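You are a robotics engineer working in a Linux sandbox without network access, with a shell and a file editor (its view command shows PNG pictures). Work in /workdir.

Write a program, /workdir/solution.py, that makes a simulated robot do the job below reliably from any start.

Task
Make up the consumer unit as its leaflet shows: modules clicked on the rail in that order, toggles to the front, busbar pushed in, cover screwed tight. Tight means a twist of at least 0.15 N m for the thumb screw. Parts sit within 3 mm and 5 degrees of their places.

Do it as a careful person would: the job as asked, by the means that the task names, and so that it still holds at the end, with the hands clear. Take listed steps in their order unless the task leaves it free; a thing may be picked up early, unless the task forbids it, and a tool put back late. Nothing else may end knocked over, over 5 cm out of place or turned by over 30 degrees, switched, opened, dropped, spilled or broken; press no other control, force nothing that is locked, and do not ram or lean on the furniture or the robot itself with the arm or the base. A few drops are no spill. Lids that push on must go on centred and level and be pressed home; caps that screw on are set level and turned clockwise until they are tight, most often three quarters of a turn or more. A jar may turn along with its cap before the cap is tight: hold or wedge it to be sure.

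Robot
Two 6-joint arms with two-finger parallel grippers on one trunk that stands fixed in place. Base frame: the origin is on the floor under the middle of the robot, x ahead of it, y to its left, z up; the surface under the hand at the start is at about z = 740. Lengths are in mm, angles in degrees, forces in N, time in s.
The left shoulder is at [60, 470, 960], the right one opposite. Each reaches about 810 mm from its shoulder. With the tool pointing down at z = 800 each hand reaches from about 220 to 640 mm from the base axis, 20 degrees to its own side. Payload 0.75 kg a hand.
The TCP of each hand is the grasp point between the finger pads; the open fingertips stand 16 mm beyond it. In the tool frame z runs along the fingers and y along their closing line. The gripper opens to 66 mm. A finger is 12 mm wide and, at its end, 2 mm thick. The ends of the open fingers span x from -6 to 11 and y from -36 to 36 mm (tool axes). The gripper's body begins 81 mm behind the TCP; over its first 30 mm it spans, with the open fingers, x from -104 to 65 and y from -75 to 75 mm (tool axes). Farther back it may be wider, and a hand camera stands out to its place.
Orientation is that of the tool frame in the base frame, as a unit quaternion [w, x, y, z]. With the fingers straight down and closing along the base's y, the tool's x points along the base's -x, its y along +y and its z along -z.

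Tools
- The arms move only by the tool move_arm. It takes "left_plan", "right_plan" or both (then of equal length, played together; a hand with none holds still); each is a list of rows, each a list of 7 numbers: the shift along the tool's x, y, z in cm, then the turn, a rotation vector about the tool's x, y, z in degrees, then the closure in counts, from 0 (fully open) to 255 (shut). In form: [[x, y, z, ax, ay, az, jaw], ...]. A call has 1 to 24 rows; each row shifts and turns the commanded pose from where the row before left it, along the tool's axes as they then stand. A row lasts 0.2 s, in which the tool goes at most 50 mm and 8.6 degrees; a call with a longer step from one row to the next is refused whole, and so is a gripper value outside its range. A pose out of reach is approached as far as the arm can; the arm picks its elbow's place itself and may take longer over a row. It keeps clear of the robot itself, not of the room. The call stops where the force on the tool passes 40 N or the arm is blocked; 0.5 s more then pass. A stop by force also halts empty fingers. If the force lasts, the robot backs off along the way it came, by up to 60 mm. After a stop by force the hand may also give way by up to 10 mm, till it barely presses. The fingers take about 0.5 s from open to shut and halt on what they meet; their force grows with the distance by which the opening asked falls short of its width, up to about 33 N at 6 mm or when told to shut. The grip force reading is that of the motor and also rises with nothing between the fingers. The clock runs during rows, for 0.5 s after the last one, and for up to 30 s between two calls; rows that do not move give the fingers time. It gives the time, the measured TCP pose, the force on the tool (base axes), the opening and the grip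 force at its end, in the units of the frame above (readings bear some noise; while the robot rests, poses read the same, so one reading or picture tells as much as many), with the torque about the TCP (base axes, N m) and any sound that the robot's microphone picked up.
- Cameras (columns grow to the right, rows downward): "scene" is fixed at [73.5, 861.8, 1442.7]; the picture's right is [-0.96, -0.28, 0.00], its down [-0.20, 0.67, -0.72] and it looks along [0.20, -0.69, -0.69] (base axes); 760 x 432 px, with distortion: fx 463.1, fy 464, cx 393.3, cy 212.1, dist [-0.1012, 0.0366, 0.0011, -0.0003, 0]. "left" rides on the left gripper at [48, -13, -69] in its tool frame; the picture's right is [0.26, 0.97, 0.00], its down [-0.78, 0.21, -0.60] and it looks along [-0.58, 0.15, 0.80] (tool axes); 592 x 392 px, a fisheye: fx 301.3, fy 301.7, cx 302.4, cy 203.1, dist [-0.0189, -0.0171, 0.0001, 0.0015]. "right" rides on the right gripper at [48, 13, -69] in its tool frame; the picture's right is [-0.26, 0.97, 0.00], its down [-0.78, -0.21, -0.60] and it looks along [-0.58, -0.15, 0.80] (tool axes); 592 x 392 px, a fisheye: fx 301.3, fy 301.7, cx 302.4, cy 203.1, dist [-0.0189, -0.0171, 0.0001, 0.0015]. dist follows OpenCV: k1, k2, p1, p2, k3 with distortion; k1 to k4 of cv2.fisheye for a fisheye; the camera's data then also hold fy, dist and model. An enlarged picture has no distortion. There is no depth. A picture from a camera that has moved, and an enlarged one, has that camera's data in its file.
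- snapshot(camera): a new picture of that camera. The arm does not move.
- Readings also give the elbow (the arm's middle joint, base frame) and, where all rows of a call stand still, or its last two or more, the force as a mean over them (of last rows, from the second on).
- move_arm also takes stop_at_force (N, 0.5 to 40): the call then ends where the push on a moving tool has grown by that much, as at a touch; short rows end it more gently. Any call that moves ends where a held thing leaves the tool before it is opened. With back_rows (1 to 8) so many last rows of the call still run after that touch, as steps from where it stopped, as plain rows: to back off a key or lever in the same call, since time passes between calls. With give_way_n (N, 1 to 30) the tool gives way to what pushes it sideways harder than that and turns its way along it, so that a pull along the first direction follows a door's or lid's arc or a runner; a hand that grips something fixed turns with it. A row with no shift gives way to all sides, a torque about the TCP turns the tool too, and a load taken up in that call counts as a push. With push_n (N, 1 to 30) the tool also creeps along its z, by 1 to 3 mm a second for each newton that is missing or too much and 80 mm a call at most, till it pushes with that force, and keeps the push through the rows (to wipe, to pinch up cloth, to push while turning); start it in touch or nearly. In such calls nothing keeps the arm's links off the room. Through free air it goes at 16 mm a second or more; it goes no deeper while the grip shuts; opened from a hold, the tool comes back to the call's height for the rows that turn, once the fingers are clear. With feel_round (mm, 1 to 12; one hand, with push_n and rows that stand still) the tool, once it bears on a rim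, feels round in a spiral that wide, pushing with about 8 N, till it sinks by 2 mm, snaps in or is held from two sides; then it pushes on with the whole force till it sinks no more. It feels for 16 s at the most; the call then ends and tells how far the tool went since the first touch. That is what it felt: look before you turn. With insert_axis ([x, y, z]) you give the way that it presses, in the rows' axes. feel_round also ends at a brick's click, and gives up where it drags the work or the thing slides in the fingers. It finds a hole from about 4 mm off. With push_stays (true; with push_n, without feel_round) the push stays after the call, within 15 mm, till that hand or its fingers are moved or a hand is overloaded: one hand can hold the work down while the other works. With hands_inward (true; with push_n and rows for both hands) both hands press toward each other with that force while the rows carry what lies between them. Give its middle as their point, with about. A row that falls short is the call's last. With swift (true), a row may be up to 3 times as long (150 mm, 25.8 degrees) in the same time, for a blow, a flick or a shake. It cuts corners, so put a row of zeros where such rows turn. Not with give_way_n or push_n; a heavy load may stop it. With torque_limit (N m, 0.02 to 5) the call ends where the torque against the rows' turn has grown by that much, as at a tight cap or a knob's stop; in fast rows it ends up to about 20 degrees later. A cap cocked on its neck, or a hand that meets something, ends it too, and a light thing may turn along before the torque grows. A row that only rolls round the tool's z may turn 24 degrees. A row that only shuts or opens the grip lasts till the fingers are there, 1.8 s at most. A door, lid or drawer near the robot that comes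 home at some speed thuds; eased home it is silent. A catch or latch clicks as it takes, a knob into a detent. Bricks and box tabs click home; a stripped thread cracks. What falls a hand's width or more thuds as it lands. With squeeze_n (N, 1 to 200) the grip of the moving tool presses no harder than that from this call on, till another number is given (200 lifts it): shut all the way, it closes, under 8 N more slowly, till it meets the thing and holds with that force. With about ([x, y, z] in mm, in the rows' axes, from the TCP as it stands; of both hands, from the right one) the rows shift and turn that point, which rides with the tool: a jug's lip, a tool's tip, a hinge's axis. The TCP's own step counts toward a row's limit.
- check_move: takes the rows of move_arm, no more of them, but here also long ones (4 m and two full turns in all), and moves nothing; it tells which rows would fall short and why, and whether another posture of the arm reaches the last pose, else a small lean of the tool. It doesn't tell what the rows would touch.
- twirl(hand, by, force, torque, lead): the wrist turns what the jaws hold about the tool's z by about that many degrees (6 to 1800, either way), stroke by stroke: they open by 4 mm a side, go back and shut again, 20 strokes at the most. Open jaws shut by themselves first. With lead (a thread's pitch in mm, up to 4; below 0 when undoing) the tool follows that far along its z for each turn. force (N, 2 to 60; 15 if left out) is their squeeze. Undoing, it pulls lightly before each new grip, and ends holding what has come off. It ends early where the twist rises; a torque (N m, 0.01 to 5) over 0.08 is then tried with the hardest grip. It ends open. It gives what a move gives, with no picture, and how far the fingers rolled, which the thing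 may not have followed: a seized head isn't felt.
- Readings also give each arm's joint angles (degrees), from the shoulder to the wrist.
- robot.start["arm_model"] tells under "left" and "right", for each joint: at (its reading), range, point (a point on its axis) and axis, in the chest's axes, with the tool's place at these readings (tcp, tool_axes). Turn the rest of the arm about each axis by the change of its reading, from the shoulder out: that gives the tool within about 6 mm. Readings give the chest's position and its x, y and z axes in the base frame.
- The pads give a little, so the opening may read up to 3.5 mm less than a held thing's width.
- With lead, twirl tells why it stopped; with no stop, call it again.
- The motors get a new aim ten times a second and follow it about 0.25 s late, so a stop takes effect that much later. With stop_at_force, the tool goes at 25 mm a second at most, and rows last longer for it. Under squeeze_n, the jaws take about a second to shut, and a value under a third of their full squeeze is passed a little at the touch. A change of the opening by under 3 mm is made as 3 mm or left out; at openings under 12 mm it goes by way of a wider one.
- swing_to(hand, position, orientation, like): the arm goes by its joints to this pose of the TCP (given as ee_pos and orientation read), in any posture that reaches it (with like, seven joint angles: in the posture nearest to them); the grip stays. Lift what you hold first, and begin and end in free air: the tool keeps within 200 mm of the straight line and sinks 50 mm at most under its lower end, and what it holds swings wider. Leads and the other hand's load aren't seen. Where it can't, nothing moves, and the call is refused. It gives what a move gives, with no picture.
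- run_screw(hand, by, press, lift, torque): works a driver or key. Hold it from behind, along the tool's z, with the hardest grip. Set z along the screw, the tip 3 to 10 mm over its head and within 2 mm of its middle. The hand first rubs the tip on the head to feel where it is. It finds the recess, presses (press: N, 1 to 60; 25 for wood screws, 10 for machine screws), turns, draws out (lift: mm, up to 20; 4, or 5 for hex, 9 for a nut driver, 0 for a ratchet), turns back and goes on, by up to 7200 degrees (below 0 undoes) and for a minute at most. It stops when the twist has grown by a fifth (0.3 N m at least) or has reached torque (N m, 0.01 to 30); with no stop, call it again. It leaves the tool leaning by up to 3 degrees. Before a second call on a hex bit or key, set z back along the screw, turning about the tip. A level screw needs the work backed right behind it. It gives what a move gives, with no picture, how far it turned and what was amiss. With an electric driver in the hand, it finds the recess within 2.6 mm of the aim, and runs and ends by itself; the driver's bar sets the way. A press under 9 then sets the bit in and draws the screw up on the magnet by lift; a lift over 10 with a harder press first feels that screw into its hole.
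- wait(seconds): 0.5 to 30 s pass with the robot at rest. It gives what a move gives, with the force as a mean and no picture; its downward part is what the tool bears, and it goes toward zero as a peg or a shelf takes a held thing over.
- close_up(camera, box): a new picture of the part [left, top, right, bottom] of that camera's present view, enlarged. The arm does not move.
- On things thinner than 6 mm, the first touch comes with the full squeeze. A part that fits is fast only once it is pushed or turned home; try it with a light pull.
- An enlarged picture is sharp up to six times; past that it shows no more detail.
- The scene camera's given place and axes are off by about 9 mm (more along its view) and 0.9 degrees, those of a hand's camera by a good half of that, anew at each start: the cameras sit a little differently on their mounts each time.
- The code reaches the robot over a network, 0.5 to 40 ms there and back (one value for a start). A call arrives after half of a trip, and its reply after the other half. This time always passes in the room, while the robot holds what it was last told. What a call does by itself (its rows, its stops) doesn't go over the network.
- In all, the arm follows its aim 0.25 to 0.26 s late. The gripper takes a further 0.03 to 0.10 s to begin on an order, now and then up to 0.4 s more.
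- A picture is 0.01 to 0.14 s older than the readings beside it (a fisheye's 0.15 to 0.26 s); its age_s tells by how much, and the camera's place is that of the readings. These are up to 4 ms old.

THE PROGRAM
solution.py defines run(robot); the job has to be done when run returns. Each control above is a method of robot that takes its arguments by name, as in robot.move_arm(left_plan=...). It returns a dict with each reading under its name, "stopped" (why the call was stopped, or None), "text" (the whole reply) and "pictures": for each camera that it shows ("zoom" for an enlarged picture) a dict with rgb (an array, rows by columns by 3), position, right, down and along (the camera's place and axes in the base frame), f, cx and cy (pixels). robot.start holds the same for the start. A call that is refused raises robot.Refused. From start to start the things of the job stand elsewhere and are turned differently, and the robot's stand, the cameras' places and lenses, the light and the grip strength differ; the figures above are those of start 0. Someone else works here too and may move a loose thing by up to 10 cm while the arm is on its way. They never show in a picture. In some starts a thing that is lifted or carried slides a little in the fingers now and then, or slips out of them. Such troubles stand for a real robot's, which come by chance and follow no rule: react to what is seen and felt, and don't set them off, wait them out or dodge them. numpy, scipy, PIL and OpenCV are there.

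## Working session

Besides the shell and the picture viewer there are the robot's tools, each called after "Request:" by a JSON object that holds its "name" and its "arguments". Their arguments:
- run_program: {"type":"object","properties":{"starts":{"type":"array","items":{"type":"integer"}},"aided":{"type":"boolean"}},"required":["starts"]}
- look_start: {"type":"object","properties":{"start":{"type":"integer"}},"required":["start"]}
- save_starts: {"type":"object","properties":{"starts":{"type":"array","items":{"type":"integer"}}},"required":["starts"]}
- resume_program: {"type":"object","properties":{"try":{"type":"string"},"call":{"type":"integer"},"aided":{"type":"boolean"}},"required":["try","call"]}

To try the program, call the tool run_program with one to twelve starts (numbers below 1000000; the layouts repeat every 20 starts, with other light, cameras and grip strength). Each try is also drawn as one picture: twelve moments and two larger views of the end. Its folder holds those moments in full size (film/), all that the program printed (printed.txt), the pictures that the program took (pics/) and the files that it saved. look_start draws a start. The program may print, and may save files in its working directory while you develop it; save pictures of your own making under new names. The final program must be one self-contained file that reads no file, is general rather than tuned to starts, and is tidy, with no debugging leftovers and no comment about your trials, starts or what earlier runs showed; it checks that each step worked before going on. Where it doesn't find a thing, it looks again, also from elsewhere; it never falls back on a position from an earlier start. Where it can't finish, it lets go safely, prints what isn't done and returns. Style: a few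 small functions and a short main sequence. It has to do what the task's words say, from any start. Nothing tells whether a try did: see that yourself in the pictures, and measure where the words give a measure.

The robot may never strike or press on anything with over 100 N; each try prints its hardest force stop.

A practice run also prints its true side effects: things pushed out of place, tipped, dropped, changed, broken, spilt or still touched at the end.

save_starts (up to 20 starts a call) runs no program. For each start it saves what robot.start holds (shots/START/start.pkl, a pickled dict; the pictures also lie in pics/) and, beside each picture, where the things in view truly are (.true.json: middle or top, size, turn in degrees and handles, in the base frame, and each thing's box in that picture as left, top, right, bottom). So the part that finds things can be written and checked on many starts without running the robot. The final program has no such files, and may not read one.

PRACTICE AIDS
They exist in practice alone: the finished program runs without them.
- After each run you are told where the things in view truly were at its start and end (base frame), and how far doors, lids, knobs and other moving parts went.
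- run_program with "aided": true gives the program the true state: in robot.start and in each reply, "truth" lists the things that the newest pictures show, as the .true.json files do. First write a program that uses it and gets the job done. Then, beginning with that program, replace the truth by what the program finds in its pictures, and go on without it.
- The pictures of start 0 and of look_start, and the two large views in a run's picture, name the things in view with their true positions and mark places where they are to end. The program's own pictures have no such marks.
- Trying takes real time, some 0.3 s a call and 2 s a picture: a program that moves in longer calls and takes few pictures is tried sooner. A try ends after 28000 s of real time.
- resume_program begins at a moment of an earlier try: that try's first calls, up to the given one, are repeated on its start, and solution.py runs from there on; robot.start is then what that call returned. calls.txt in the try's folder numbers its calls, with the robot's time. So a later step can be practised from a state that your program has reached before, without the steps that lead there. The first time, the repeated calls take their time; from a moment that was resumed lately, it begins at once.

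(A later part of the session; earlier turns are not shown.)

View /workdir/tmp/a.png

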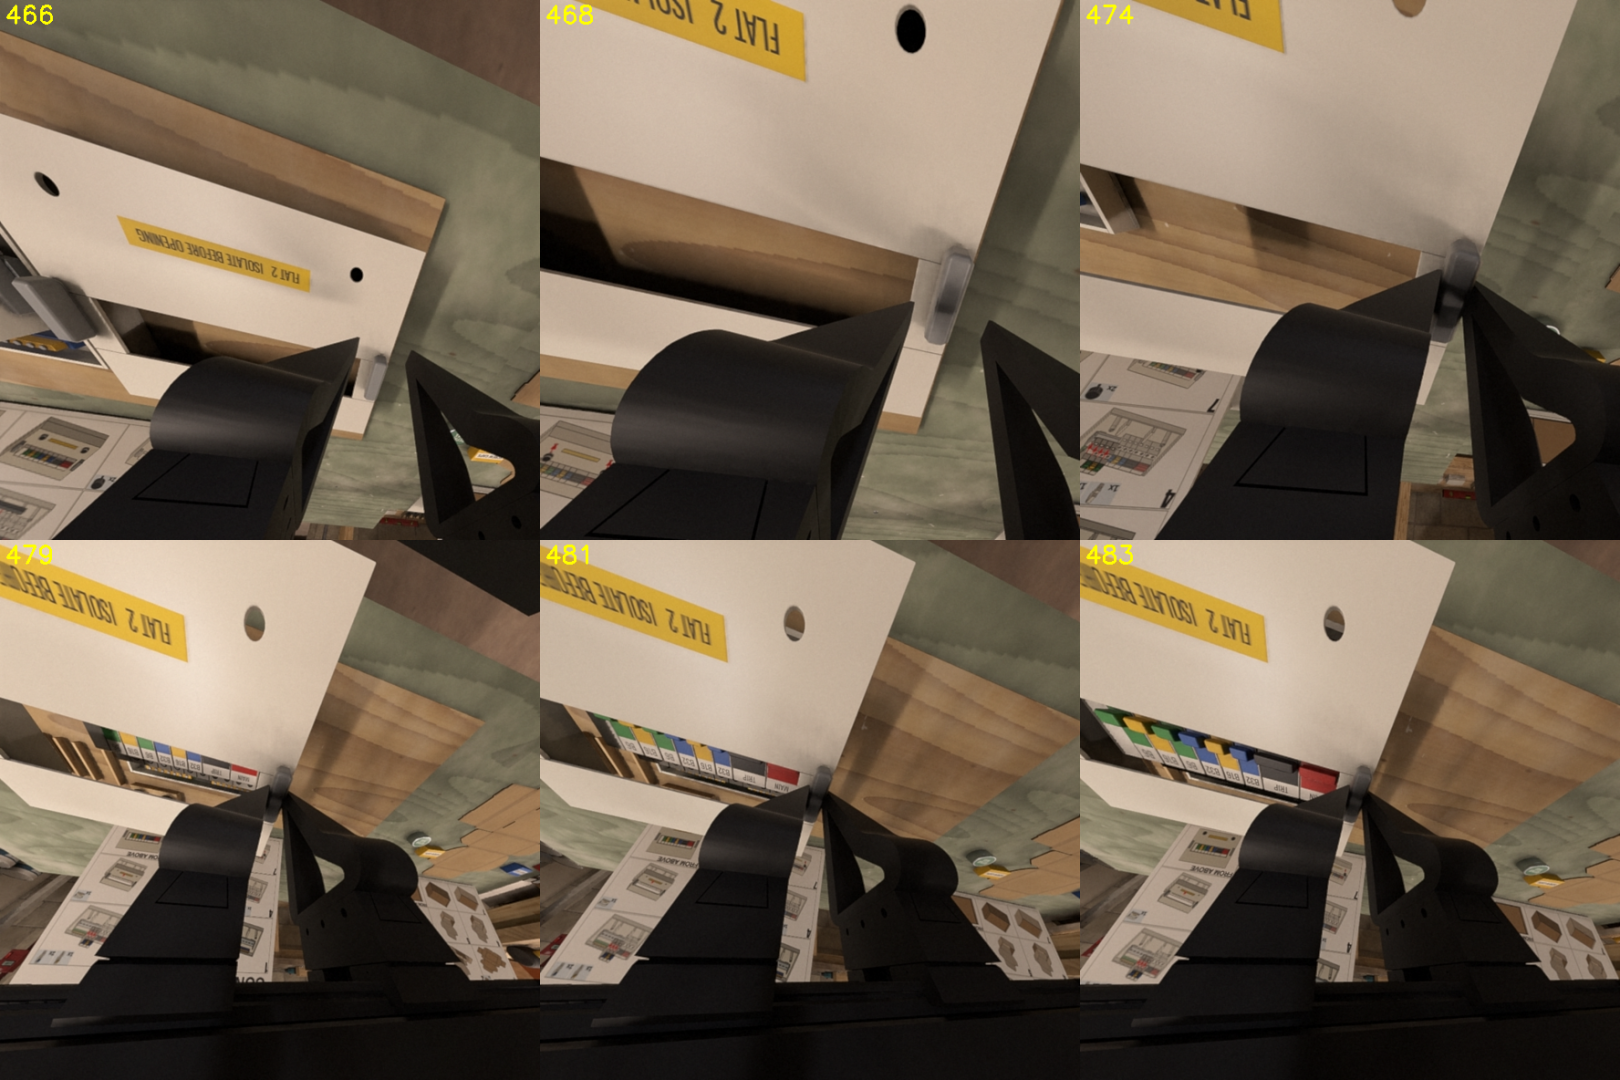

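```bash
cd /workdir; cmp solution.py old/solution_042.py && echo same; wc -l solution.py; ls runs | tail -5; sed -n 1,120p solution.py
```

```text
same
1806 solution.py
042_start107
042_start108
042_start109
042_start110
042_start111
"""Makes up a consumer unit: clicks its modules on the rail, pushes the busbar in and screws the cover on.

Parts are found by fitting their edges in the hand cameras' pictures. The left hand does the fitting;
the right hand brings it the parts that it cannot reach. Lengths are in mm, angles in degrees.
"""
from collections import defaultdict, namedtuple
from functools import lru_cache
from itertools import islice, product

import cv2
import numpy as np
from numpy.linalg import norm
from scipy.optimize import least_squares
from scipy.spatial.transform import Rotation


# ---------------------------------------------------------------- rigid motions

def turn(x=0.0, y=0.0, z=0.0):
    """The 4x4 pose of a rotation vector in degrees."""
    T = np.eye(4)
    T[:3, :3] = cv2.Rodrigues(np.radians([x, y, z]).astype(float))[0]
    return T


def shift(x=0.0, y=0.0, z=0.0):
    T = np.eye(4)
    T[:3, 3] = x, y, z
    return T


def inv(T):
    out = np.eye(4)
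    out[:3, :3] = T[:3, :3].T
    out[:3, 3] = -T[:3, :3].T @ T[:3, 3]
    return out


def apply(T, points):
    """The points as moved by a pose, or by each of a stack of poses."""
    moved = np.asarray(points, float) @ np.swapaxes(T[..., :3, :3], -1, -2)
    return moved + (T[:3, 3] if T.ndim == 2 else T[..., None, :3, 3])


def rotvec(T):
    return np.degrees(Rotation.from_matrix(T[:3, :3]).as_rotvec())


def gap(A, B):
    """Shift (mm) and turn (degrees) that lead from pose A to pose B, in the outer axes."""
    return np.r_[B[:3, 3] - A[:3, 3], rotvec(B @ inv(A))]


def nudge(T, step):
    """The pose that lies at the given gap from T."""
    out = turn(*step[3:]) @ T
    out[:3, 3] = T[:3, 3] + step[:3]
    return out


def yaw_of(T):
    return np.degrees(np.arctan2(T[1, 0], T[0, 0]))


def levelled(T, z):
    return shift(*T[:2, 3], z) @ turn(z=yaw_of(T))


def box_corners(low, high):
    return np.array(list(product(*zip(low, high))), float)


def unit_vector(v):
    return v / np.linalg.norm(v, axis=-1, keepdims=True)


def swing(a, b):
    """The shortest turn that takes one unit vector to another."""
    axis = np.cross(a, b)
    return turn(*np.degrees(axis / (norm(axis) + 1e-12) * np.arctan2(norm(axis), np.dot(a, b))))


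def down(place, yaw, tilt=0.0, roll=0.0):
    """The tool pointing down, its camera looking toward yaw; tilt swings the fingers that way."""
    return shift(*place) @ turn(z=yaw) @ turn(y=180 - tilt) @ turn(x=roll)


# ---------------------------------------------------------------- pictures and edge fits

class View:
    """An enlarged picture, its camera's pose, and the (shape, pose) pairs that may hide things."""

    def __init__(self, pic, pose, blockers=()):
        self.rgb = np.asarray(pic['rgb'])
        self.img = cv2.GaussianBlur(np.log(self.rgb.astype(np.float32) + 25), (0, 0), 0.8)
        self.f, self.centre = pic['f'], np.array([pic['cx'], pic['cy']])
        self.pose, self.blockers = pose, list(blockers)

    def project(self, P):
        P = (P - self.pose[:3, 3]) @ self.pose[:3, :3]
        return P[..., :2] / np.maximum(P[..., 2:], 1e-3) * self.f + self.centre

    def inside(self, uv):
        return ((uv > 3) & (uv < np.array(self.rgb.shape[1::-1]) - 4)).all(-1)

    def sample(self, uv):
        return cv2.remap(self.img, uv.astype(np.float32), None, cv2.INTER_LINEAR, borderMode=cv2.BORDER_REPLICATE)

    def shows(self, P, others=()):
        """Which of the points are in the picture and not hidden."""
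        ok = self.inside(self.project(P))
        for shape, T in [*self.blockers, *others]:
            back = inv(T)
            ok[ok] = ~shape.hides(apply(back, P[ok]), apply(back, self.pose[:3, 3]), 0.6)
        return ok


class Shape:
    """Edge samples and solid boxes of a thing. Loops run anticlockwise as seen; their tone tells
    whether the inside is darker (-1), brighter (+1), either (0), or by which colour it differs.
```

Request:
{"name": "run_program", "arguments": {"starts": [112,113,114,115,116,117,118,119,120,121,122,123]}}

```text
start 112: the program ran to its end; ended at 1251 s after 788 calls; force stops 1, the hardest at 42 N; side effects: none; picture: runs/043_start112/film.png
truly, at the start (base frame, mm): consumer unit middle [339.0, 244.0, 779.0], turned -90.0 degrees; comb busbar middle [489.0, 273.0, 756.0], turned -90.0 degrees; unit cover middle [351.0, 529.0, 778.0], turned -90.0 degrees; red main switch middle [443.0, 53.0, 785.0], turned -90.0 degrees; black trip switch middle [308.0, 4.0, 785.0], turned -90.0 degrees; blue breaker middle [443.0, -57.0, 785.0], turned -90.0 degrees; yellow breaker middle [442.0, -152.0, 785.0], turned -90.0 degrees; blue breaker middle [308.0, -106.0, 785.0], turned -90.0 degrees; green breaker middle [443.0, -7.0, 785.0], turned -90.0 degrees; yellow breaker middle [308.0, 64.0, 785.0], turned -90.0 degrees; green breaker middle [308.0, -56.0, 785.0], turned -90.0 degrees; blank module middle [443.0, -107.0, 781.0], turned -90.0 degrees; thumb screw middle [484.0, 168.0, 765.0], turned -90.0 degrees; thumb screw middle [484.0, 115.0, 765.0], turned -90.0 degrees; consumer unit kit board middle [369.0, 244.0, 751.0], turned -90.0 degrees; consumer unit leaflet middle [657.0, 330.0, 873.0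], turned -86.0 degrees
truly, at the end (base frame, mm): consumer unit middle [339.0, 247.0, 779.0], turned -91.0 degrees; comb busbar middle [311.0, 228.0, 786.0], turned -91.0 degrees; unit cover middle [340.0, 245.0, 800.0], turned -91.0 degrees; red main switch middle [355.0, 327.0, 799.0], turned -91.0 degrees; black trip switch middle [355.0, 291.0, 799.0], turned -91.0 degrees; blue breaker middle [354.0, 264.0, 799.0], turned -91.0 degrees; yellow breaker middle [354.0, 246.0, 799.0], turned -91.0 degrees; blue breaker middle [354.0, 228.0, 799.0], turned -91.0 degrees; green breaker middle [354.0, 210.0, 799.0], turned -91.0 degrees; yellow breaker middle [354.0, 192.0, 799.0], turned -91.0 degrees; green breaker middle [353.0, 174.0, 799.0], turned -90.0 degrees; blank module middle [353.0, 156.0, 795.0], turned -91.0 degrees; thumb screw middle [266.0, 162.0, 814.0], turned -167.0 degrees; thumb screw middle [268.0, 332.0, 814.0], turned -135.0 degrees; consumer unit kit board middle [370.0, 244.0, 751.0], turned -90.0 degrees
truly, parts that move: brown mailer right inner wall turns from 90 (shut) to 0 (open) degrees: 0 at the start, 0 to 0 on the way, 0 at the end
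Trouble: the left arm was stopped: stopped in row 1 (left hand): the force on the tool passed its limit at 42 N (the readings are from after the stop); the commanded pose is now the measured one.

start 113: the program ran to its end; ended at 1316 s after 811 calls; force stops 0; side effects: none; picture: runs/043_start113/film.png
truly, at the start (base frame, mm): consumer unit middle [303.0, 269.0, 779.0], turned -92.0 degrees; comb busbar middle [454.0, 294.0, 756.0], turned -92.0 degrees; unit cover middle [353.0, 550.0, 778.0], turned 76.0 degrees; red main switch middle [297.0, -160.0, 765.0], turned -92.0 degrees; black trip switch middle [266.0, 30.0, 785.0], turned -92.0 degrees; blue breaker middle [399.0, -35.0, 785.0], turned -92.0 degrees; yellow breaker middle [396.0, -130.0, 785.0], turned -92.0 degrees; blue breaker middle [262.0, -80.0, 785.0], turned -92.0 degrees; green breaker middle [400.0, 15.0, 785.0], turned -92.0 degrees; yellow breaker middle [267.0, 90.0, 785.0], turned -92.0 degrees; green breaker middle [264.0, -30.0, 785.0], turned -92.0 degrees; blank module middle [397.0, -85.0, 781.0], turned -92.0 degrees; thumb screw middle [446.0, 189.0, 765.0], turned -92.0 degrees; thumb screw middle [444.0, 136.0, 765.0], turned -92.0 degrees; consumer unit kit board middle [333.0, 268.0, 751.0], turned -92.0 degrees; consumer unit leaflet middle [628.0, 268.0, 873.0], turned -93.0 degrees
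truly, at the end (base frame, mm): consumer unit middle [299.0, 271.0, 779.0], turned -91.0 degrees; comb busbar middle [270.0, 254.0, 786.0], turned -92.0 degrees; unit cover middle [297.0, 270.0, 800.0], turned -91.0 degrees; red main switch middle [316.0, 352.0, 799.0], turned -91.0 degrees; black trip switch middle [315.0, 316.0, 799.0], turned -91.0 degrees; blue breaker middle [314.0, 289.0, 799.0], turned -91.0 degrees; yellow breaker middle [314.0, 271.0, 799.0], turned -91.0 degrees; blue breaker middle [313.0, 253.0, 799.0], turned -91.0 degrees; green breaker middle [313.0, 235.0, 799.0], turned -91.0 degrees; yellow breaker middle [312.0, 217.0, 799.0], turned -91.0 degrees; green breaker middle [312.0, 199.0, 799.0], turned -92.0 degrees; blank module middle [311.0, 181.0, 795.0], turned -91.0 degrees; thumb screw middle [229.0, 358.0, 814.0], turned -122.0 degrees; thumb screw middle [225.0, 188.0, 814.0], turned 145.0 degrees; consumer unit kit board middle [333.0, 268.0, 751.0], turned -92.0 degrees; consumer unit leaflet middle [628.0, 268.0, 873.0], turned -93.0 degrees
truly, parts that move: brown mailer right inner wall turns from 90 (shut) to 0 (open) degrees: 0 at the start, 0 to 0 on the way, 0 at the end
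Trouble: the fingers missed the cover part.

start 114: the program ran to its end; ended at 1514 s after 892 calls; force stops 0; side effects: none; picture: runs/043_start114/film.png
truly, at the start (base frame, mm): consumer unit middle [356.0, 165.0, 779.0], turned -89.0 degrees; comb busbar middle [505.0, 199.0, 756.0], turned -89.0 degrees; unit cover middle [360.0, 451.0, 778.0], turned -89.0 degrees; red main switch middle [465.0, -22.0, 785.0], turned -89.0 degrees; black trip switch middle [331.0, -75.0, 785.0], turned -89.0 degrees; blue breaker middle [467.0, -132.0, 785.0], turned -89.0 degrees; yellow breaker middle [469.0, -227.0, 785.0], turned -89.0 degrees; blue breaker middle [333.0, -185.0, 785.0], turned -89.0 degrees; green breaker middle [466.0, -82.0, 785.0], turned -89.0 degrees; yellow breaker middle [330.0, -15.0, 785.0], turned -89.0 degrees; green breaker middle [332.0, -135.0, 785.0], turned -89.0 degrees; blank module middle [468.0, -182.0, 781.0], turned -89.0 degrees; thumb screw middle [502.0, 94.0, 765.0], turned -89.0 degrees; thumb screw middle [504.0, 9.0, 760.0], turned 170.0 degrees; consumer unit kit board middle [386.0, 166.0, 751.0], turned -89.0 degrees; consumer unit leaflet middle [700.0, 81.0, 873.0], turned -91.0 degrees
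truly, at the end (base frame, mm): consumer unit middle [355.0, 167.0, 779.0], turned -89.0 degrees; comb busbar middle [327.0, 148.0, 786.0], turned -89.0 degrees; unit cover middle [357.0, 165.0, 800.0], turned -89.0 degrees; red main switch middle [369.0, 248.0, 799.0], turned -89.0 degrees; black trip switch middle [369.0, 213.0, 799.0], turned -89.0 degrees; blue breaker middle [370.0, 186.0, 799.0], turned -89.0 degrees; yellow breaker middle [370.0, 168.0, 799.0], turned -89.0 degrees; blue breaker middle [371.0, 150.0, 799.0], turned -89.0 degrees; green breaker middle [371.0, 132.0, 799.0], turned -89.0 degrees; yellow breaker middle [371.0, 114.0, 799.0], turned -89.0 degrees; green breaker middle [372.0, 96.0, 799.0], turned -89.0 degrees; blank module middle [372.0, 78.0, 795.0], turned -89.0 degrees; thumb screw middle [285.0, 81.0, 814.0], turned -144.0 degrees; thumb screw middle [281.0, 251.0, 814.0], turned -22.0 degrees; consumer unit kit board middle [386.0, 166.0, 751.0], turned -89.0 degrees; consumer unit leaflet middle [700.0, 81.0, 873.0], turned -91.0 degrees
truly, parts that move: brown mailer right inner wall turns from 90 (shut) to 0 (open) degrees: 0 at the start, 0 to 0 on the way, 0 at the end
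Trouble: a place is out of the left arm's reach.
Trouble: a place is out of the left arm's reach.

start 115: the program ran to its end; ended at 967 s after 629 calls; force stops 0; side effects: none; picture: runs/043_start115/film.png
truly, at the start (base frame, mm): consumer unit middle [300.0, 360.0, 779.0], turned -90.0 degrees; comb busbar middle [450.0, 391.0, 756.0], turned -90.0 degrees; unit cover middle [308.0, 645.0, 778.0], turned -90.0 degrees; red main switch middle [406.0, 171.0, 785.0], turned -90.0 degrees; black trip switch middle [272.0, 120.0, 785.0], turned -90.0 degrees; blue breaker middle [407.0, 61.0, 785.0], turned -90.0 degrees; yellow breaker middle [408.0, -34.0, 785.0], turned -90.0 degrees; blue breaker middle [272.0, 10.0, 785.0], turned -90.0 degrees; green breaker middle [407.0, 111.0, 785.0], turned -90.0 degrees; yellow breaker middle [271.0, 180.0, 785.0], turned -90.0 degrees; green breaker middle [272.0, 60.0, 785.0], turned -90.0 degrees; blank module middle [407.0, 11.0, 781.0], turned -90.0 degrees; thumb screw middle [445.0, 286.0, 765.0], turned -90.0 degrees; thumb screw middle [446.0, 233.0, 765.0], turned -90.0 degrees; consumer unit kit board middle [330.0, 360.0, 751.0], turned -90.0 degrees; consumer unit leaflet middle [625.0, 239.0, 873.0], turned -86.0 degrees
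truly, at the end (base frame, mm): consumer unit middle [299.0, 362.0, 779.0], turned -90.0 degrees; comb busbar middle [270.0, 344.0, 786.0], turned -90.0 degrees; unit cover middle [299.0, 360.0, 800.0], turned -90.0 degrees; red main switch middle [313.0, 443.0, 799.0], turned -90.0 degrees; black trip switch middle [313.0, 407.0, 799.0], turned -90.0 degrees; blue breaker middle [314.0, 380.0, 799.0], turned -90.0 degrees; yellow breaker middle [314.0, 362.0, 799.0], turned -90.0 degrees; blue breaker middle [314.0, 344.0, 799.0], turned -90.0 degrees; green breaker middle [314.0, 326.0, 799.0], turned -90.0 degrees; yellow breaker middle [314.0, 308.0, 799.0], turned -90.0 degrees; green breaker middle [314.0, 290.0, 799.0], turned -90.0 degrees; blank module middle [314.0, 272.0, 795.0], turned -90.0 degrees; thumb screw middle [227.0, 276.0, 814.0], turned -134.0 degrees; thumb screw middle [226.0, 446.0, 814.0], turned -99.0 degrees; consumer unit leaflet middle [625.0, 239.0, 873.0], turned -86.0 degrees; consumer unit kit board middle [330.0, 360.0, 751.0], turned -90.0 degrees
truly, parts that move: brown mailer right inner wall turns from 90 (shut) to 0 (open) degrees: 0 at the start, 0 to 0 on the way, 0 at the end

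start 116: the program ran to its end; ended at 817 s after 463 calls; force stops 0; side effects: none; picture: runs/043_start116/film.png
truly, at the start (base frame, mm): consumer unit middle [290.0, 117.0, 779.0], turned -89.0 degrees; comb busbar middle [439.0, 150.0, 756.0], turned -89.0 degrees; unit cover middle [294.0, 402.0, 778.0], turned -89.0 degrees; red main switch middle [398.0, -71.0, 785.0], turned -89.0 degrees; black trip switch middle [264.0, -124.0, 785.0], turned -89.0 degrees; blue breaker middle [401.0, -181.0, 785.0], turned -89.0 degrees; yellow breaker middle [403.0, -276.0, 785.0], turned -89.0 degrees; blue breaker middle [267.0, -234.0, 785.0], turned -89.0 degrees; green breaker middle [400.0, -131.0, 785.0], turned -89.0 degrees; yellow breaker middle [263.0, -64.0, 785.0], turned -89.0 degrees; green breaker middle [266.0, -184.0, 785.0], turned -89.0 degrees; blank module middle [402.0, -231.0, 781.0], turned -89.0 degrees; thumb screw middle [436.0, 45.0, 765.0], turned -89.0 degrees; thumb screw middle [437.0, -8.0, 765.0], turned -89.0 degrees; consumer unit kit board middle [320.0, 117.0, 751.0], turned -89.0 degrees; consumer unit leaflet middle [637.0, 57.0, 873.0], turned -98.0 degrees
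truly, at the end (base frame, mm): consumer unit middle [290.0, 117.0, 779.0], turned -89.0 degrees; comb busbar middle [439.0, 150.0, 756.0], turned -89.0 degrees; unit cover middle [294.0, 402.0, 778.0], turned -89.0 degrees; red main switch middle [303.0, 199.0, 799.0], turned -89.0 degrees; black trip switch middle [304.0, 163.0, 799.0], turned -89.0 degrees; blue breaker middle [304.0, 136.0, 799.0], turned -88.0 degrees; yellow breaker middle [272.0, 21.0, 786.0], turned 163.0 degrees; blue breaker middle [305.0, 100.0, 799.0], turned -89.0 degrees; green breaker middle [306.0, 82.0, 799.0], turned -89.0 degrees; yellow breaker middle [305.0, 118.0, 799.0], turned -89.0 degrees; green breaker middle [266.0, -184.0, 785.0], turned -89.0 degrees; blank module middle [402.0, -231.0, 781.0], turned -89.0 degrees; thumb screw middle [436.0, 45.0, 765.0], turned -89.0 degrees; thumb screw middle [437.0, -8.0, 765.0], turned -89.0 degrees; consumer unit kit board middle [320.0, 118.0, 751.0], turned -89.0 degrees; consumer unit leaflet middle [637.0, 57.0, 873.0], turned -98.0 degrees
Trouble: the left arm was stopped: stopped in row 8 (left hand): the held thing left the tool; the commanded pose is now the measured one.
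Trouble: the left arm was stopped: stopped in row 8 (left hand): the held thing left the tool; the commanded pose is now the measured one.
Trouble: the fingers missed the yellow part.
Trouble: the left arm was stopped: stopped in row 16 (left hand): the held thing left the tool; the commanded pose is now the measured one.
Trouble: no way to grip the yellow part was found.
Trouble: no way to grip the yellow part was found.
Trouble: a place is out of the left arm's reach.
Trouble: a place is out of the left arm's reach.
Trouble: a place is out of the left arm's reach.
Not done: click the yellow module on; click the green module on; click the blank module on; push the busbar in; put the cover on; start the right screw; start the left screw; tighten the left screw; tighten the right screw.

start 117: the program ran to its end; ended at 1330 s after 821 calls; force stops 0; side effects: none; picture: runs/043_start117/film.png
truly, at the start (base frame, mm): consumer unit middle [360.0, 234.0, 779.0], turned -90.0 degrees; comb busbar middle [510.0, 264.0, 756.0], turned -90.0 degrees; unit cover middle [369.0, 519.0, 778.0], turned -90.0 degrees; red main switch middle [465.0, 44.0, 785.0], turned -90.0 degrees; black trip switch middle [330.0, -6.0, 785.0], turned -90.0 degrees; blue breaker middle [465.0, -66.0, 785.0], turned -90.0 degrees; yellow breaker middle [466.0, -161.0, 785.0], turned -90.0 degrees; blue breaker middle [331.0, -116.0, 785.0], turned -90.0 degrees; green breaker middle [465.0, -16.0, 785.0], turned -90.0 degrees; yellow breaker middle [330.0, 54.0, 785.0], turned -90.0 degrees; green breaker middle [330.0, -66.0, 785.0], turned -90.0 degrees; blank module middle [466.0, -116.0, 781.0], turned -90.0 degrees; thumb screw middle [505.0, 159.0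, 765.0], turned -90.0 degrees; thumb screw middle [505.0, 106.0, 765.0], turned -90.0 degrees; consumer unit kit board middle [390.0, 234.0, 751.0], turned -90.0 degrees; consumer unit leaflet middle [706.0, 258.0, 873.0], turned -100.0 degrees
truly, at the end (base frame, mm): consumer unit middle [359.0, 237.0, 779.0], turned -90.0 degrees; comb busbar middle [331.0, 217.0, 786.0], turned -90.0 degrees; unit cover middle [358.0, 235.0, 800.0], turned -90.0 degrees; red main switch middle [374.0, 318.0, 799.0], turned -90.0 degrees; black trip switch middle [374.0, 282.0, 799.0], turned -90.0 degrees; blue breaker middle [374.0, 255.0, 799.0], turned -90.0 degrees; yellow breaker middle [374.0, 237.0, 799.0], turned -89.0 degrees; blue breaker middle [375.0, 219.0, 799.0], turned -90.0 degrees; green breaker middle [375.0, 201.0, 799.0], turned -90.0 degrees; yellow breaker middle [375.0, 183.0, 799.0], turned -90.0 degrees; green breaker middle [375.0, 165.0, 799.0], turned -90.0 degrees; blank module middle [375.0, 147.0, 795.0], turned -90.0 degrees; thumb screw middle [288.0, 151.0, 814.0], turned -132.0 degrees; thumb screw middle [287.0, 321.0, 814.0], turned -21.0 degrees; consumer unit kit board middle [390.0, 235.0, 751.0], turned -90.0 degrees
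truly, parts that move: brown mailer right inner wall turns from 90 (shut) to 0 (open) degrees: 0 at the start, 0 to 0 on the way, 0 at the end
Trouble: the right arm was stopped: stopped in row 5 (right hand): the held thing left the tool; the commanded pose is now the measured one.

start 118: the program ran to its end; ended at 1560 s after 980 calls; force stops 2, the hardest at 58 N; side effects: none; picture: runs/043_start118/film.png
truly, at the start (base frame, mm): consumer unit middle [337.0, 132.0, 779.0], turned -91.0 degrees; comb busbar middle [486.0, 184.0, 756.0], turned 69.0 degrees; unit cover middle [352.0, 417.0, 778.0], turned -91.0 degrees; red main switch middle [440.0, -60.0, 785.0], turned -91.0 degrees; black trip switch middle [304.0, -108.0, 785.0], turned -91.0 degrees; blue breaker middle [438.0, -170.0, 785.0], turned -91.0 degrees; yellow breaker middle [437.0, -265.0, 785.0], turned -91.0 degrees; blue breaker middle [302.0, -218.0, 785.0], turned -91.0 degrees; green breaker middle [439.0, -120.0, 785.0], turned -91.0 degrees; yellow breaker middle [305.0, -48.0, 785.0], turned -91.0 degrees; green breaker middle [303.0, -168.0, 785.0], turned -91.0 degrees; blank module middle [437.0, -220.0, 781.0], turned -91.0 degrees; thumb screw middle [481.0, 55.0, 765.0], turned -91.0 degrees; thumb screw middle [481.0, 2.0, 765.0], turned -91.0 degrees; consumer unit kit board middle [367.0, 131.0, 751.0], turned -91.0 degrees; consumer unit leaflet middle [675.0, 169.0, 873.0], turned -85.0 degrees
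truly, at the end (base frame, mm): consumer unit middle [338.0, 136.0, 779.0], turned -92.0 degrees; comb busbar middle [309.0, 121.0, 786.0], turned -92.0 degrees; unit cover middle [339.0, 136.0, 800.0], turned -93.0 degrees; red main switch middle [356.0, 216.0, 799.0], turned -93.0 degrees; black trip switch middle [355.0, 180.0, 799.0], turned -92.0 degrees; blue breaker middle [354.0, 153.0, 799.0], turned -92.0 degrees; yellow breaker middle [353.0, 135.0, 799.0], turned -92.0 degrees; blue breaker middle [352.0, 117.0, 799.0], turned -92.0 degrees; green breaker middle [351.0, 99.0, 799.0], turned -92.0 degrees; yellow breaker middle [351.0, 81.0, 799.0], turned -92.0 degrees; green breaker middle [350.0, 63.0, 799.0], turned -92.0 degrees; blank module middle [350.0, 45.0, 795.0], turned -92.0 degrees; thumb screw middle [269.0, 224.0, 814.0], turned 151.0 degrees; thumb screw middle [262.0, 54.0, 814.0], turned 160.0 degrees; consumer unit kit board middle [368.0, 131.0, 751.0], turned -91.0 degrees; consumer unit leaflet middle [675.0, 169.0, 873.0], turned -85.0 degrees
truly, parts that move: brown mailer right inner wall turns from 90 (shut) to 0 (open) degrees: 0 at the start, 0 to 0 on the way, 0 at the end
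Trouble: the screw does not stand in its post.
Trouble: the screw part has slid in the fingers.
Trouble: the left arm was stopped: stopped in row 8 (left hand): the force on the tool passed its limit at 48 N (the readings are from after the stop); the commanded pose is now the measured one.

start 119: the program ran to its end; ended at 1536 s after 606 calls; force stops 0; side effects: none; picture: runs/043_start119/film.png
truly, at the start (base frame, mm): consumer unit middle [292.0, 330.0, 779.0], turned -90.0 degrees; comb busbar middle [442.0, 360.0, 756.0], turned -90.0 degrees; unit cover middle [301.0, 615.0, 778.0], turned -90.0 degrees; red main switch middle [398.0, 140.0, 785.0], turned -90.0 degrees; black trip switch middle [263.0, 90.0, 785.0], turned -90.0 degrees; blue breaker middle [399.0, 30.0, 785.0], turned -90.0 degrees; yellow breaker middle [399.0, -65.0, 785.0], turned -90.0 degrees; blue breaker middle [264.0, -20.0, 785.0], turned -90.0 degrees; green breaker middle [398.0, 80.0, 785.0], turned -90.0 degrees; yellow breaker middle [263.0, 150.0, 785.0], turned -90.0 degrees; green breaker middle [264.0, 30.0, 785.0], turned -90.0 degrees; blank module middle [399.0, -20.0, 781.0], turned -90.0 degrees; thumb screw middle [438.0, 255.0, 765.0], turned -90.0 degrees; thumb screw middle [438.0, 202.0, 765.0], turned -90.0 degrees; consumer unit kit board middle [322.0, 330.0, 751.0], turned -90.0 degrees; consumer unit leaflet middle [650.0, 337.0, 873.0], turned -99.0 degrees
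truly, at the end (base frame, mm): consumer unit middle [293.0, 330.0, 779.0], turned -90.0 degrees; comb busbar middle [442.0, 361.0, 756.0], turned -90.0 degrees; unit cover middle [301.0, 615.0, 778.0], turned -90.0 degrees; red main switch middle [307.0, 411.0, 799.0], turned -90.0 degrees; black trip switch middle [307.0, 375.0, 799.0], turned -90.0 degrees; blue breaker middle [307.0, 348.0, 799.0], turned -89.0 degrees; yellow breaker middle [398.0, -45.0, 782.0], turned -90.0 degrees; blue breaker middle [308.0, 312.0, 799.0], turned -90.0 degrees; green breaker middle [308.0, 294.0, 799.0], turned -90.0 degrees; yellow breaker middle [308.0, 330.0, 799.0], turned -89.0 degrees; green breaker middle [264.0, 30.0, 785.0], turned -90.0 degrees; blank module middle [399.0, -11.0, 782.0], turned -90.0 degrees; thumb screw middle [438.0, 256.0, 765.0], turned -90.0 degrees; thumb screw middle [438.0, 203.0, 765.0], turned -90.0 degrees; consumer unit kit board middle [322.0, 330.0, 751.0], turned -90.0 degrees
truly, parts that move: brown mailer right inner wall turns from 90 (shut) to 0 (open) degrees: 0 at the start, 0 to 0 on the way, 0 at the end
Trouble: the right arm was stopped: stopped in row 7 (right hand): the held thing left the tool; the commanded pose is now the measured one.
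Trouble: the yellow part is not where it was.
Trouble: no yellow part was found.
Trouble: no yellow part was found.
Trouble: no yellow part was found.
Trouble: no yellow part was found.
Trouble: no way to grip the yellow part was found.
Trouble: no yellow part was found.
Trouble: no yellow part was found.
Not done: click the yellow module on; click the green module on; click the blank module on; push the busbar in; put the cover on; start the right screw; start the left screw; tighten the left screw; tighten the right screw.

start 120: the program ran to its end; ended at 1386 s after 829 calls; force stops 0; side effects: none; picture: runs/043_start120/film.png
truly, at the start (base frame, mm): consumer unit middle [303.0, 163.0, 779.0], turned -91.0 degrees; comb busbar middle [453.0, 191.0, 756.0], turned -91.0 degrees; unit cover middle [316.0, 448.0, 778.0], turned -91.0 degrees; red main switch middle [406.0, -28.0, 785.0], turned -91.0 degrees; black trip switch middle [270.0, -77.0, 785.0], turned -91.0 degrees; blue breaker middle [404.0, -138.0, 785.0], turned -91.0 degrees; yellow breaker middle [403.0, -233.0, 785.0], turned -91.0 degrees; blue breaker middle [269.0, -187.0, 785.0], turned -91.0 degrees; green breaker middle [405.0, -88.0, 785.0], turned -91.0 degrees; yellow breaker middle [271.0, -17.0, 785.0], turned -91.0 degrees; green breaker middle [269.0, -137.0, 785.0], turned -91.0 degrees; blank module middle [404.0, -188.0, 781.0], turned -91.0 degrees; thumb screw middle [447.0, 86.0, 765.0], turned -91.0 degrees; thumb screw middle [471.0, 35.0, 760.0], turned -124.0 degrees; consumer unit kit board middle [333.0, 163.0, 751.0], turned -91.0 degrees; consumer unit leaflet middle [648.0, 110.0, 873.0], turned -89.0 degrees
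truly, at the end (base frame, mm): consumer unit middle [301.0, 166.0, 779.0], turned -91.0 degrees; comb busbar middle [273.0, 147.0, 786.0], turned -91.0 degrees; unit cover middle [300.0, 165.0, 800.0], turned -91.0 degrees; red main switch middle [317.0, 247.0, 799.0], turned -90.0 degrees; black trip switch middle [317.0, 211.0, 799.0], turned -91.0 degrees; blue breaker middle [316.0, 184.0, 799.0], turned -91.0 degrees; yellow breaker middle [316.0, 166.0, 799.0], turned -91.0 degrees; blue breaker middle [316.0, 148.0, 799.0], turned -91.0 degrees; green breaker middle [316.0, 130.0, 799.0], turned -91.0 degrees; yellow breaker middle [315.0, 112.0, 799.0], turned -91.0 degrees; green breaker middle [315.0, 94.0, 799.0], turned -91.0 degrees; blank module middle [315.0, 76.0, 795.0], turned -91.0 degrees; thumb screw middle [228.0, 82.0, 814.0], turned -166.0 degrees; thumb screw middle [231.0, 252.0, 814.0], turned 46.0 degrees; consumer unit kit board middle [333.0, 163.0, 751.0], turned -91.0 degrees; consumer unit leaflet middle [648.0, 110.0, 873.0], turned -89.0 degrees
truly, parts that move: brown mailer right inner wall turns from 90 (shut) to 0 (open) degrees: 0 at the start, 0 to 0 on the way, 0 at the end
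Trouble: the right arm was stopped: stopped in row 6 (right hand): the held thing left the tool; the commanded pose is now the measured one.

start 121: the program ran to its end; ended at 1231 s after 763 calls; force stops 0; side effects: none; picture: runs/043_start121/film.png
truly, at the start (base frame, mm): consumer unit middle [361.0, 275.0, 779.0], turned -90.0 degrees; comb busbar middle [521.0, 336.0, 756.0], turned -90.0 degrees; unit cover middle [372.0, 560.0, 778.0], turned -90.0 degrees; red main switch middle [465.0, 85.0, 785.0], turned -90.0 degrees; black trip switch middle [311.0, -134.0, 767.0], turned -114.0 degrees; blue breaker middle [465.0, -25.0, 785.0], turned -90.0 degrees; yellow breaker middle [464.0, -120.0, 785.0], turned -90.0 degrees; blue breaker middle [329.0, -75.0, 785.0], turned -90.0 degrees; green breaker middle [465.0, 25.0, 785.0], turned -90.0 degrees; yellow breaker middle [330.0, 95.0, 785.0], turned -90.0 degrees; green breaker middle [330.0, -25.0, 785.0], turned -90.0 degrees; blank module middle [464.0, -75.0, 781.0], turned -90.0 degrees; thumb screw middle [505.0, 199.0, 765.0], turned -90.0 degrees; thumb screw middle [505.0, 146.0, 765.0], turned -90.0 degrees; consumer unit kit board middle [391.0, 275.0, 751.0], turned -90.0 degrees; consumer unit leaflet middle [675.0, 270.0, 873.0], turned -85.0 degrees
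truly, at the end (base frame, mm): consumer unit middle [359.0, 278.0, 779.0], turned -91.0 degrees; comb busbar middle [330.0, 262.0, 786.0], turned -91.0 degrees; unit cover middle [359.0, 276.0, 800.0], turned -91.0 degrees; red main switch middle [375.0, 359.0, 799.0], turned -91.0 degrees; black trip switch middle [374.0, 323.0, 799.0], turned -91.0 degrees; blue breaker middle [374.0, 296.0, 799.0], turned -91.0 degrees; yellow breaker middle [374.0, 278.0, 799.0], turned -91.0 degrees; blue breaker middle [374.0, 260.0, 799.0], turned -91.0 degrees; green breaker middle [373.0, 242.0, 799.0], turned -91.0 degrees; yellow breaker middle [373.0, 224.0, 799.0], turned -91.0 degrees; green breaker middle [373.0, 206.0, 799.0], turned -91.0 degrees; blank module middle [372.0, 188.0, 795.0], turned -91.0 degrees; thumb screw middle [288.0, 364.0, 814.0], turned -123.0 degrees; thumb screw middle [286.0, 194.0, 814.0], turned -152.0 degrees; consumer unit kit board middle [391.0, 275.0, 751.0], turned -90.0 degrees
truly, parts that move: brown mailer right inner wall turns from 90 (shut) to 0 (open) degrees: 0 at the start, 0 to 0 on the way, 0 at the end

start 122: the program ran to its end; ended at 1345 s after 798 calls; force stops 0; side effects: none; picture: runs/043_start122/film.png
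truly, at the start (base frame, mm): consumer unit middle [336.0, 180.0, 779.0], turned -89.0 degrees; comb busbar middle [486.0, 211.0, 756.0], turned -89.0 degrees; unit cover middle [343.0, 465.0, 778.0], turned -89.0 degrees; red main switch middle [443.0, -9.0, 785.0], turned -89.0 degrees; black trip switch middle [309.0, -61.0, 785.0], turned -89.0 degrees; blue breaker middle [444.0, -119.0, 785.0], turned -89.0 degrees; yellow breaker middle [445.0, -214.0, 785.0], turned -89.0 degrees; blue breaker middle [310.0, -171.0, 785.0], turned -89.0 degrees; green breaker middle [444.0, -69.0, 785.0], turned -89.0 degrees; yellow breaker middle [308.0, -1.0, 785.0], turned -89.0 degrees; green breaker middle [309.0, -121.0, 785.0], turned -89.0 degrees; blank module middle [445.0, -169.0, 781.0], turned -89.0 degrees; thumb screw middle [482.0, 106.0, 765.0], turned -89.0 degrees; thumb screw middle [482.0, 53.0, 765.0], turned -89.0 degrees; consumer unit kit board middle [366.0, 180.0, 751.0], turned -89.0 degrees; consumer unit leaflet middle [679.0, 245.0, 873.0], turned -96.0 degrees
truly, at the end (base frame, mm): consumer unit middle [336.0, 182.0, 779.0], turned -90.0 degrees; comb busbar middle [308.0, 164.0, 786.0], turned -90.0 degrees; unit cover middle [336.0, 180.0, 800.0], turned -90.0 degrees; red main switch middle [351.0, 263.0, 799.0], turned -89.0 degrees; black trip switch middle [351.0, 227.0, 799.0], turned -90.0 degrees; blue breaker middle [351.0, 200.0, 799.0], turned -89.0 degrees; yellow breaker middle [351.0, 182.0, 799.0], turned -89.0 degrees; blue breaker middle [351.0, 164.0, 799.0], turned -90.0 degrees; green breaker middle [351.0, 146.0, 799.0], turned -90.0 degrees; yellow breaker middle [351.0, 128.0, 799.0], turned -90.0 degrees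; green breaker middle [351.0, 110.0, 799.0], turned -90.0 degrees; blank module middle [352.0, 92.0, 795.0], turned -90.0 degrees; thumb screw middle [264.0, 97.0, 814.0], turned -136.0 degrees; thumb screw middle [264.0, 267.0, 814.0], turned -129.0 degrees; consumer unit kit board middle [366.0, 180.0, 751.0], turned -89.0 degrees
truly, parts that move: brown mailer right inner wall turns from 90 (shut) to 0 (open) degrees: 0 at the start, 0 to 0 on the way, 0 at the end
Trouble: a place is out of the left arm's reach.

start 123: the program ran to its end; ended at 1044 s after 674 calls; force stops 0; side effects: none; picture: runs/043_start123/film.png
truly, at the start (base frame, mm): consumer unit middle [332.0, 316.0, 779.0], turned -90.0 degrees; comb busbar middle [463.0, 350.0, 756.0], turned -90.0 degrees; unit cover middle [322.0, 604.0, 778.0], turned -90.0 degrees; red main switch middle [420.0, 130.0, 785.0], turned -90.0 degrees; black trip switch middle [285.0, 79.0, 785.0], turned -90.0 degrees; blue breaker middle [420.0, 20.0, 785.0], turned -90.0 degrees; yellow breaker middle [421.0, -75.0, 785.0], turned -90.0 degrees; blue breaker middle [285.0, -31.0, 785.0], turned -90.0 degrees; green breaker middle [420.0, 70.0, 785.0], turned -90.0 degrees; yellow breaker middle [284.0, 139.0, 785.0], turned -90.0 degrees; green breaker middle [285.0, 19.0, 785.0], turned -90.0 degrees; blank module middle [420.0, -30.0, 781.0], turned -90.0 degrees; thumb screw middle [459.0, 245.0, 765.0], turned -90.0 degrees; thumb screw middle [459.0, 192.0, 765.0], turned -90.0 degrees; consumer unit kit board middle [343.0, 319.0, 751.0], turned -90.0 degrees; consumer unit leaflet middle [622.0, 383.0, 873.0], turned -89.0 degrees
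truly, at the end (base frame, mm): consumer unit middle [333.0, 318.0, 779.0], turned -90.0 degrees; comb busbar middle [304.0, 299.0, 786.0], turned -90.0 degrees; unit cover middle [334.0, 318.0, 800.0], turned -90.0 degrees; red main switch middle [347.0, 399.0, 799.0], turned -90.0 degrees; black trip switch middle [347.0, 363.0, 799.0], turned -90.0 degrees; blue breaker middle [348.0, 336.0, 799.0], turned -90.0 degrees; yellow breaker middle [348.0, 318.0, 799.0], turned -90.0 degrees; blue breaker middle [348.0, 300.0, 799.0], turned -90.0 degrees; green breaker middle [348.0, 282.0, 799.0], turned -90.0 degrees; yellow breaker middle [348.0, 264.0, 799.0], turned -90.0 degrees; green breaker middle [348.0, 246.0, 799.0], turned -90.0 degrees; blank module middle [347.0, 228.0, 795.0], turned -90.0 degrees; thumb screw middle [261.0, 233.0, 814.0], turned -176.0 degrees; thumb screw middle [260.0, 403.0, 814.0], turned -130.0 degrees; consumer unit kit board middle [344.0, 320.0, 751.0], turned -90.0 degrees
```

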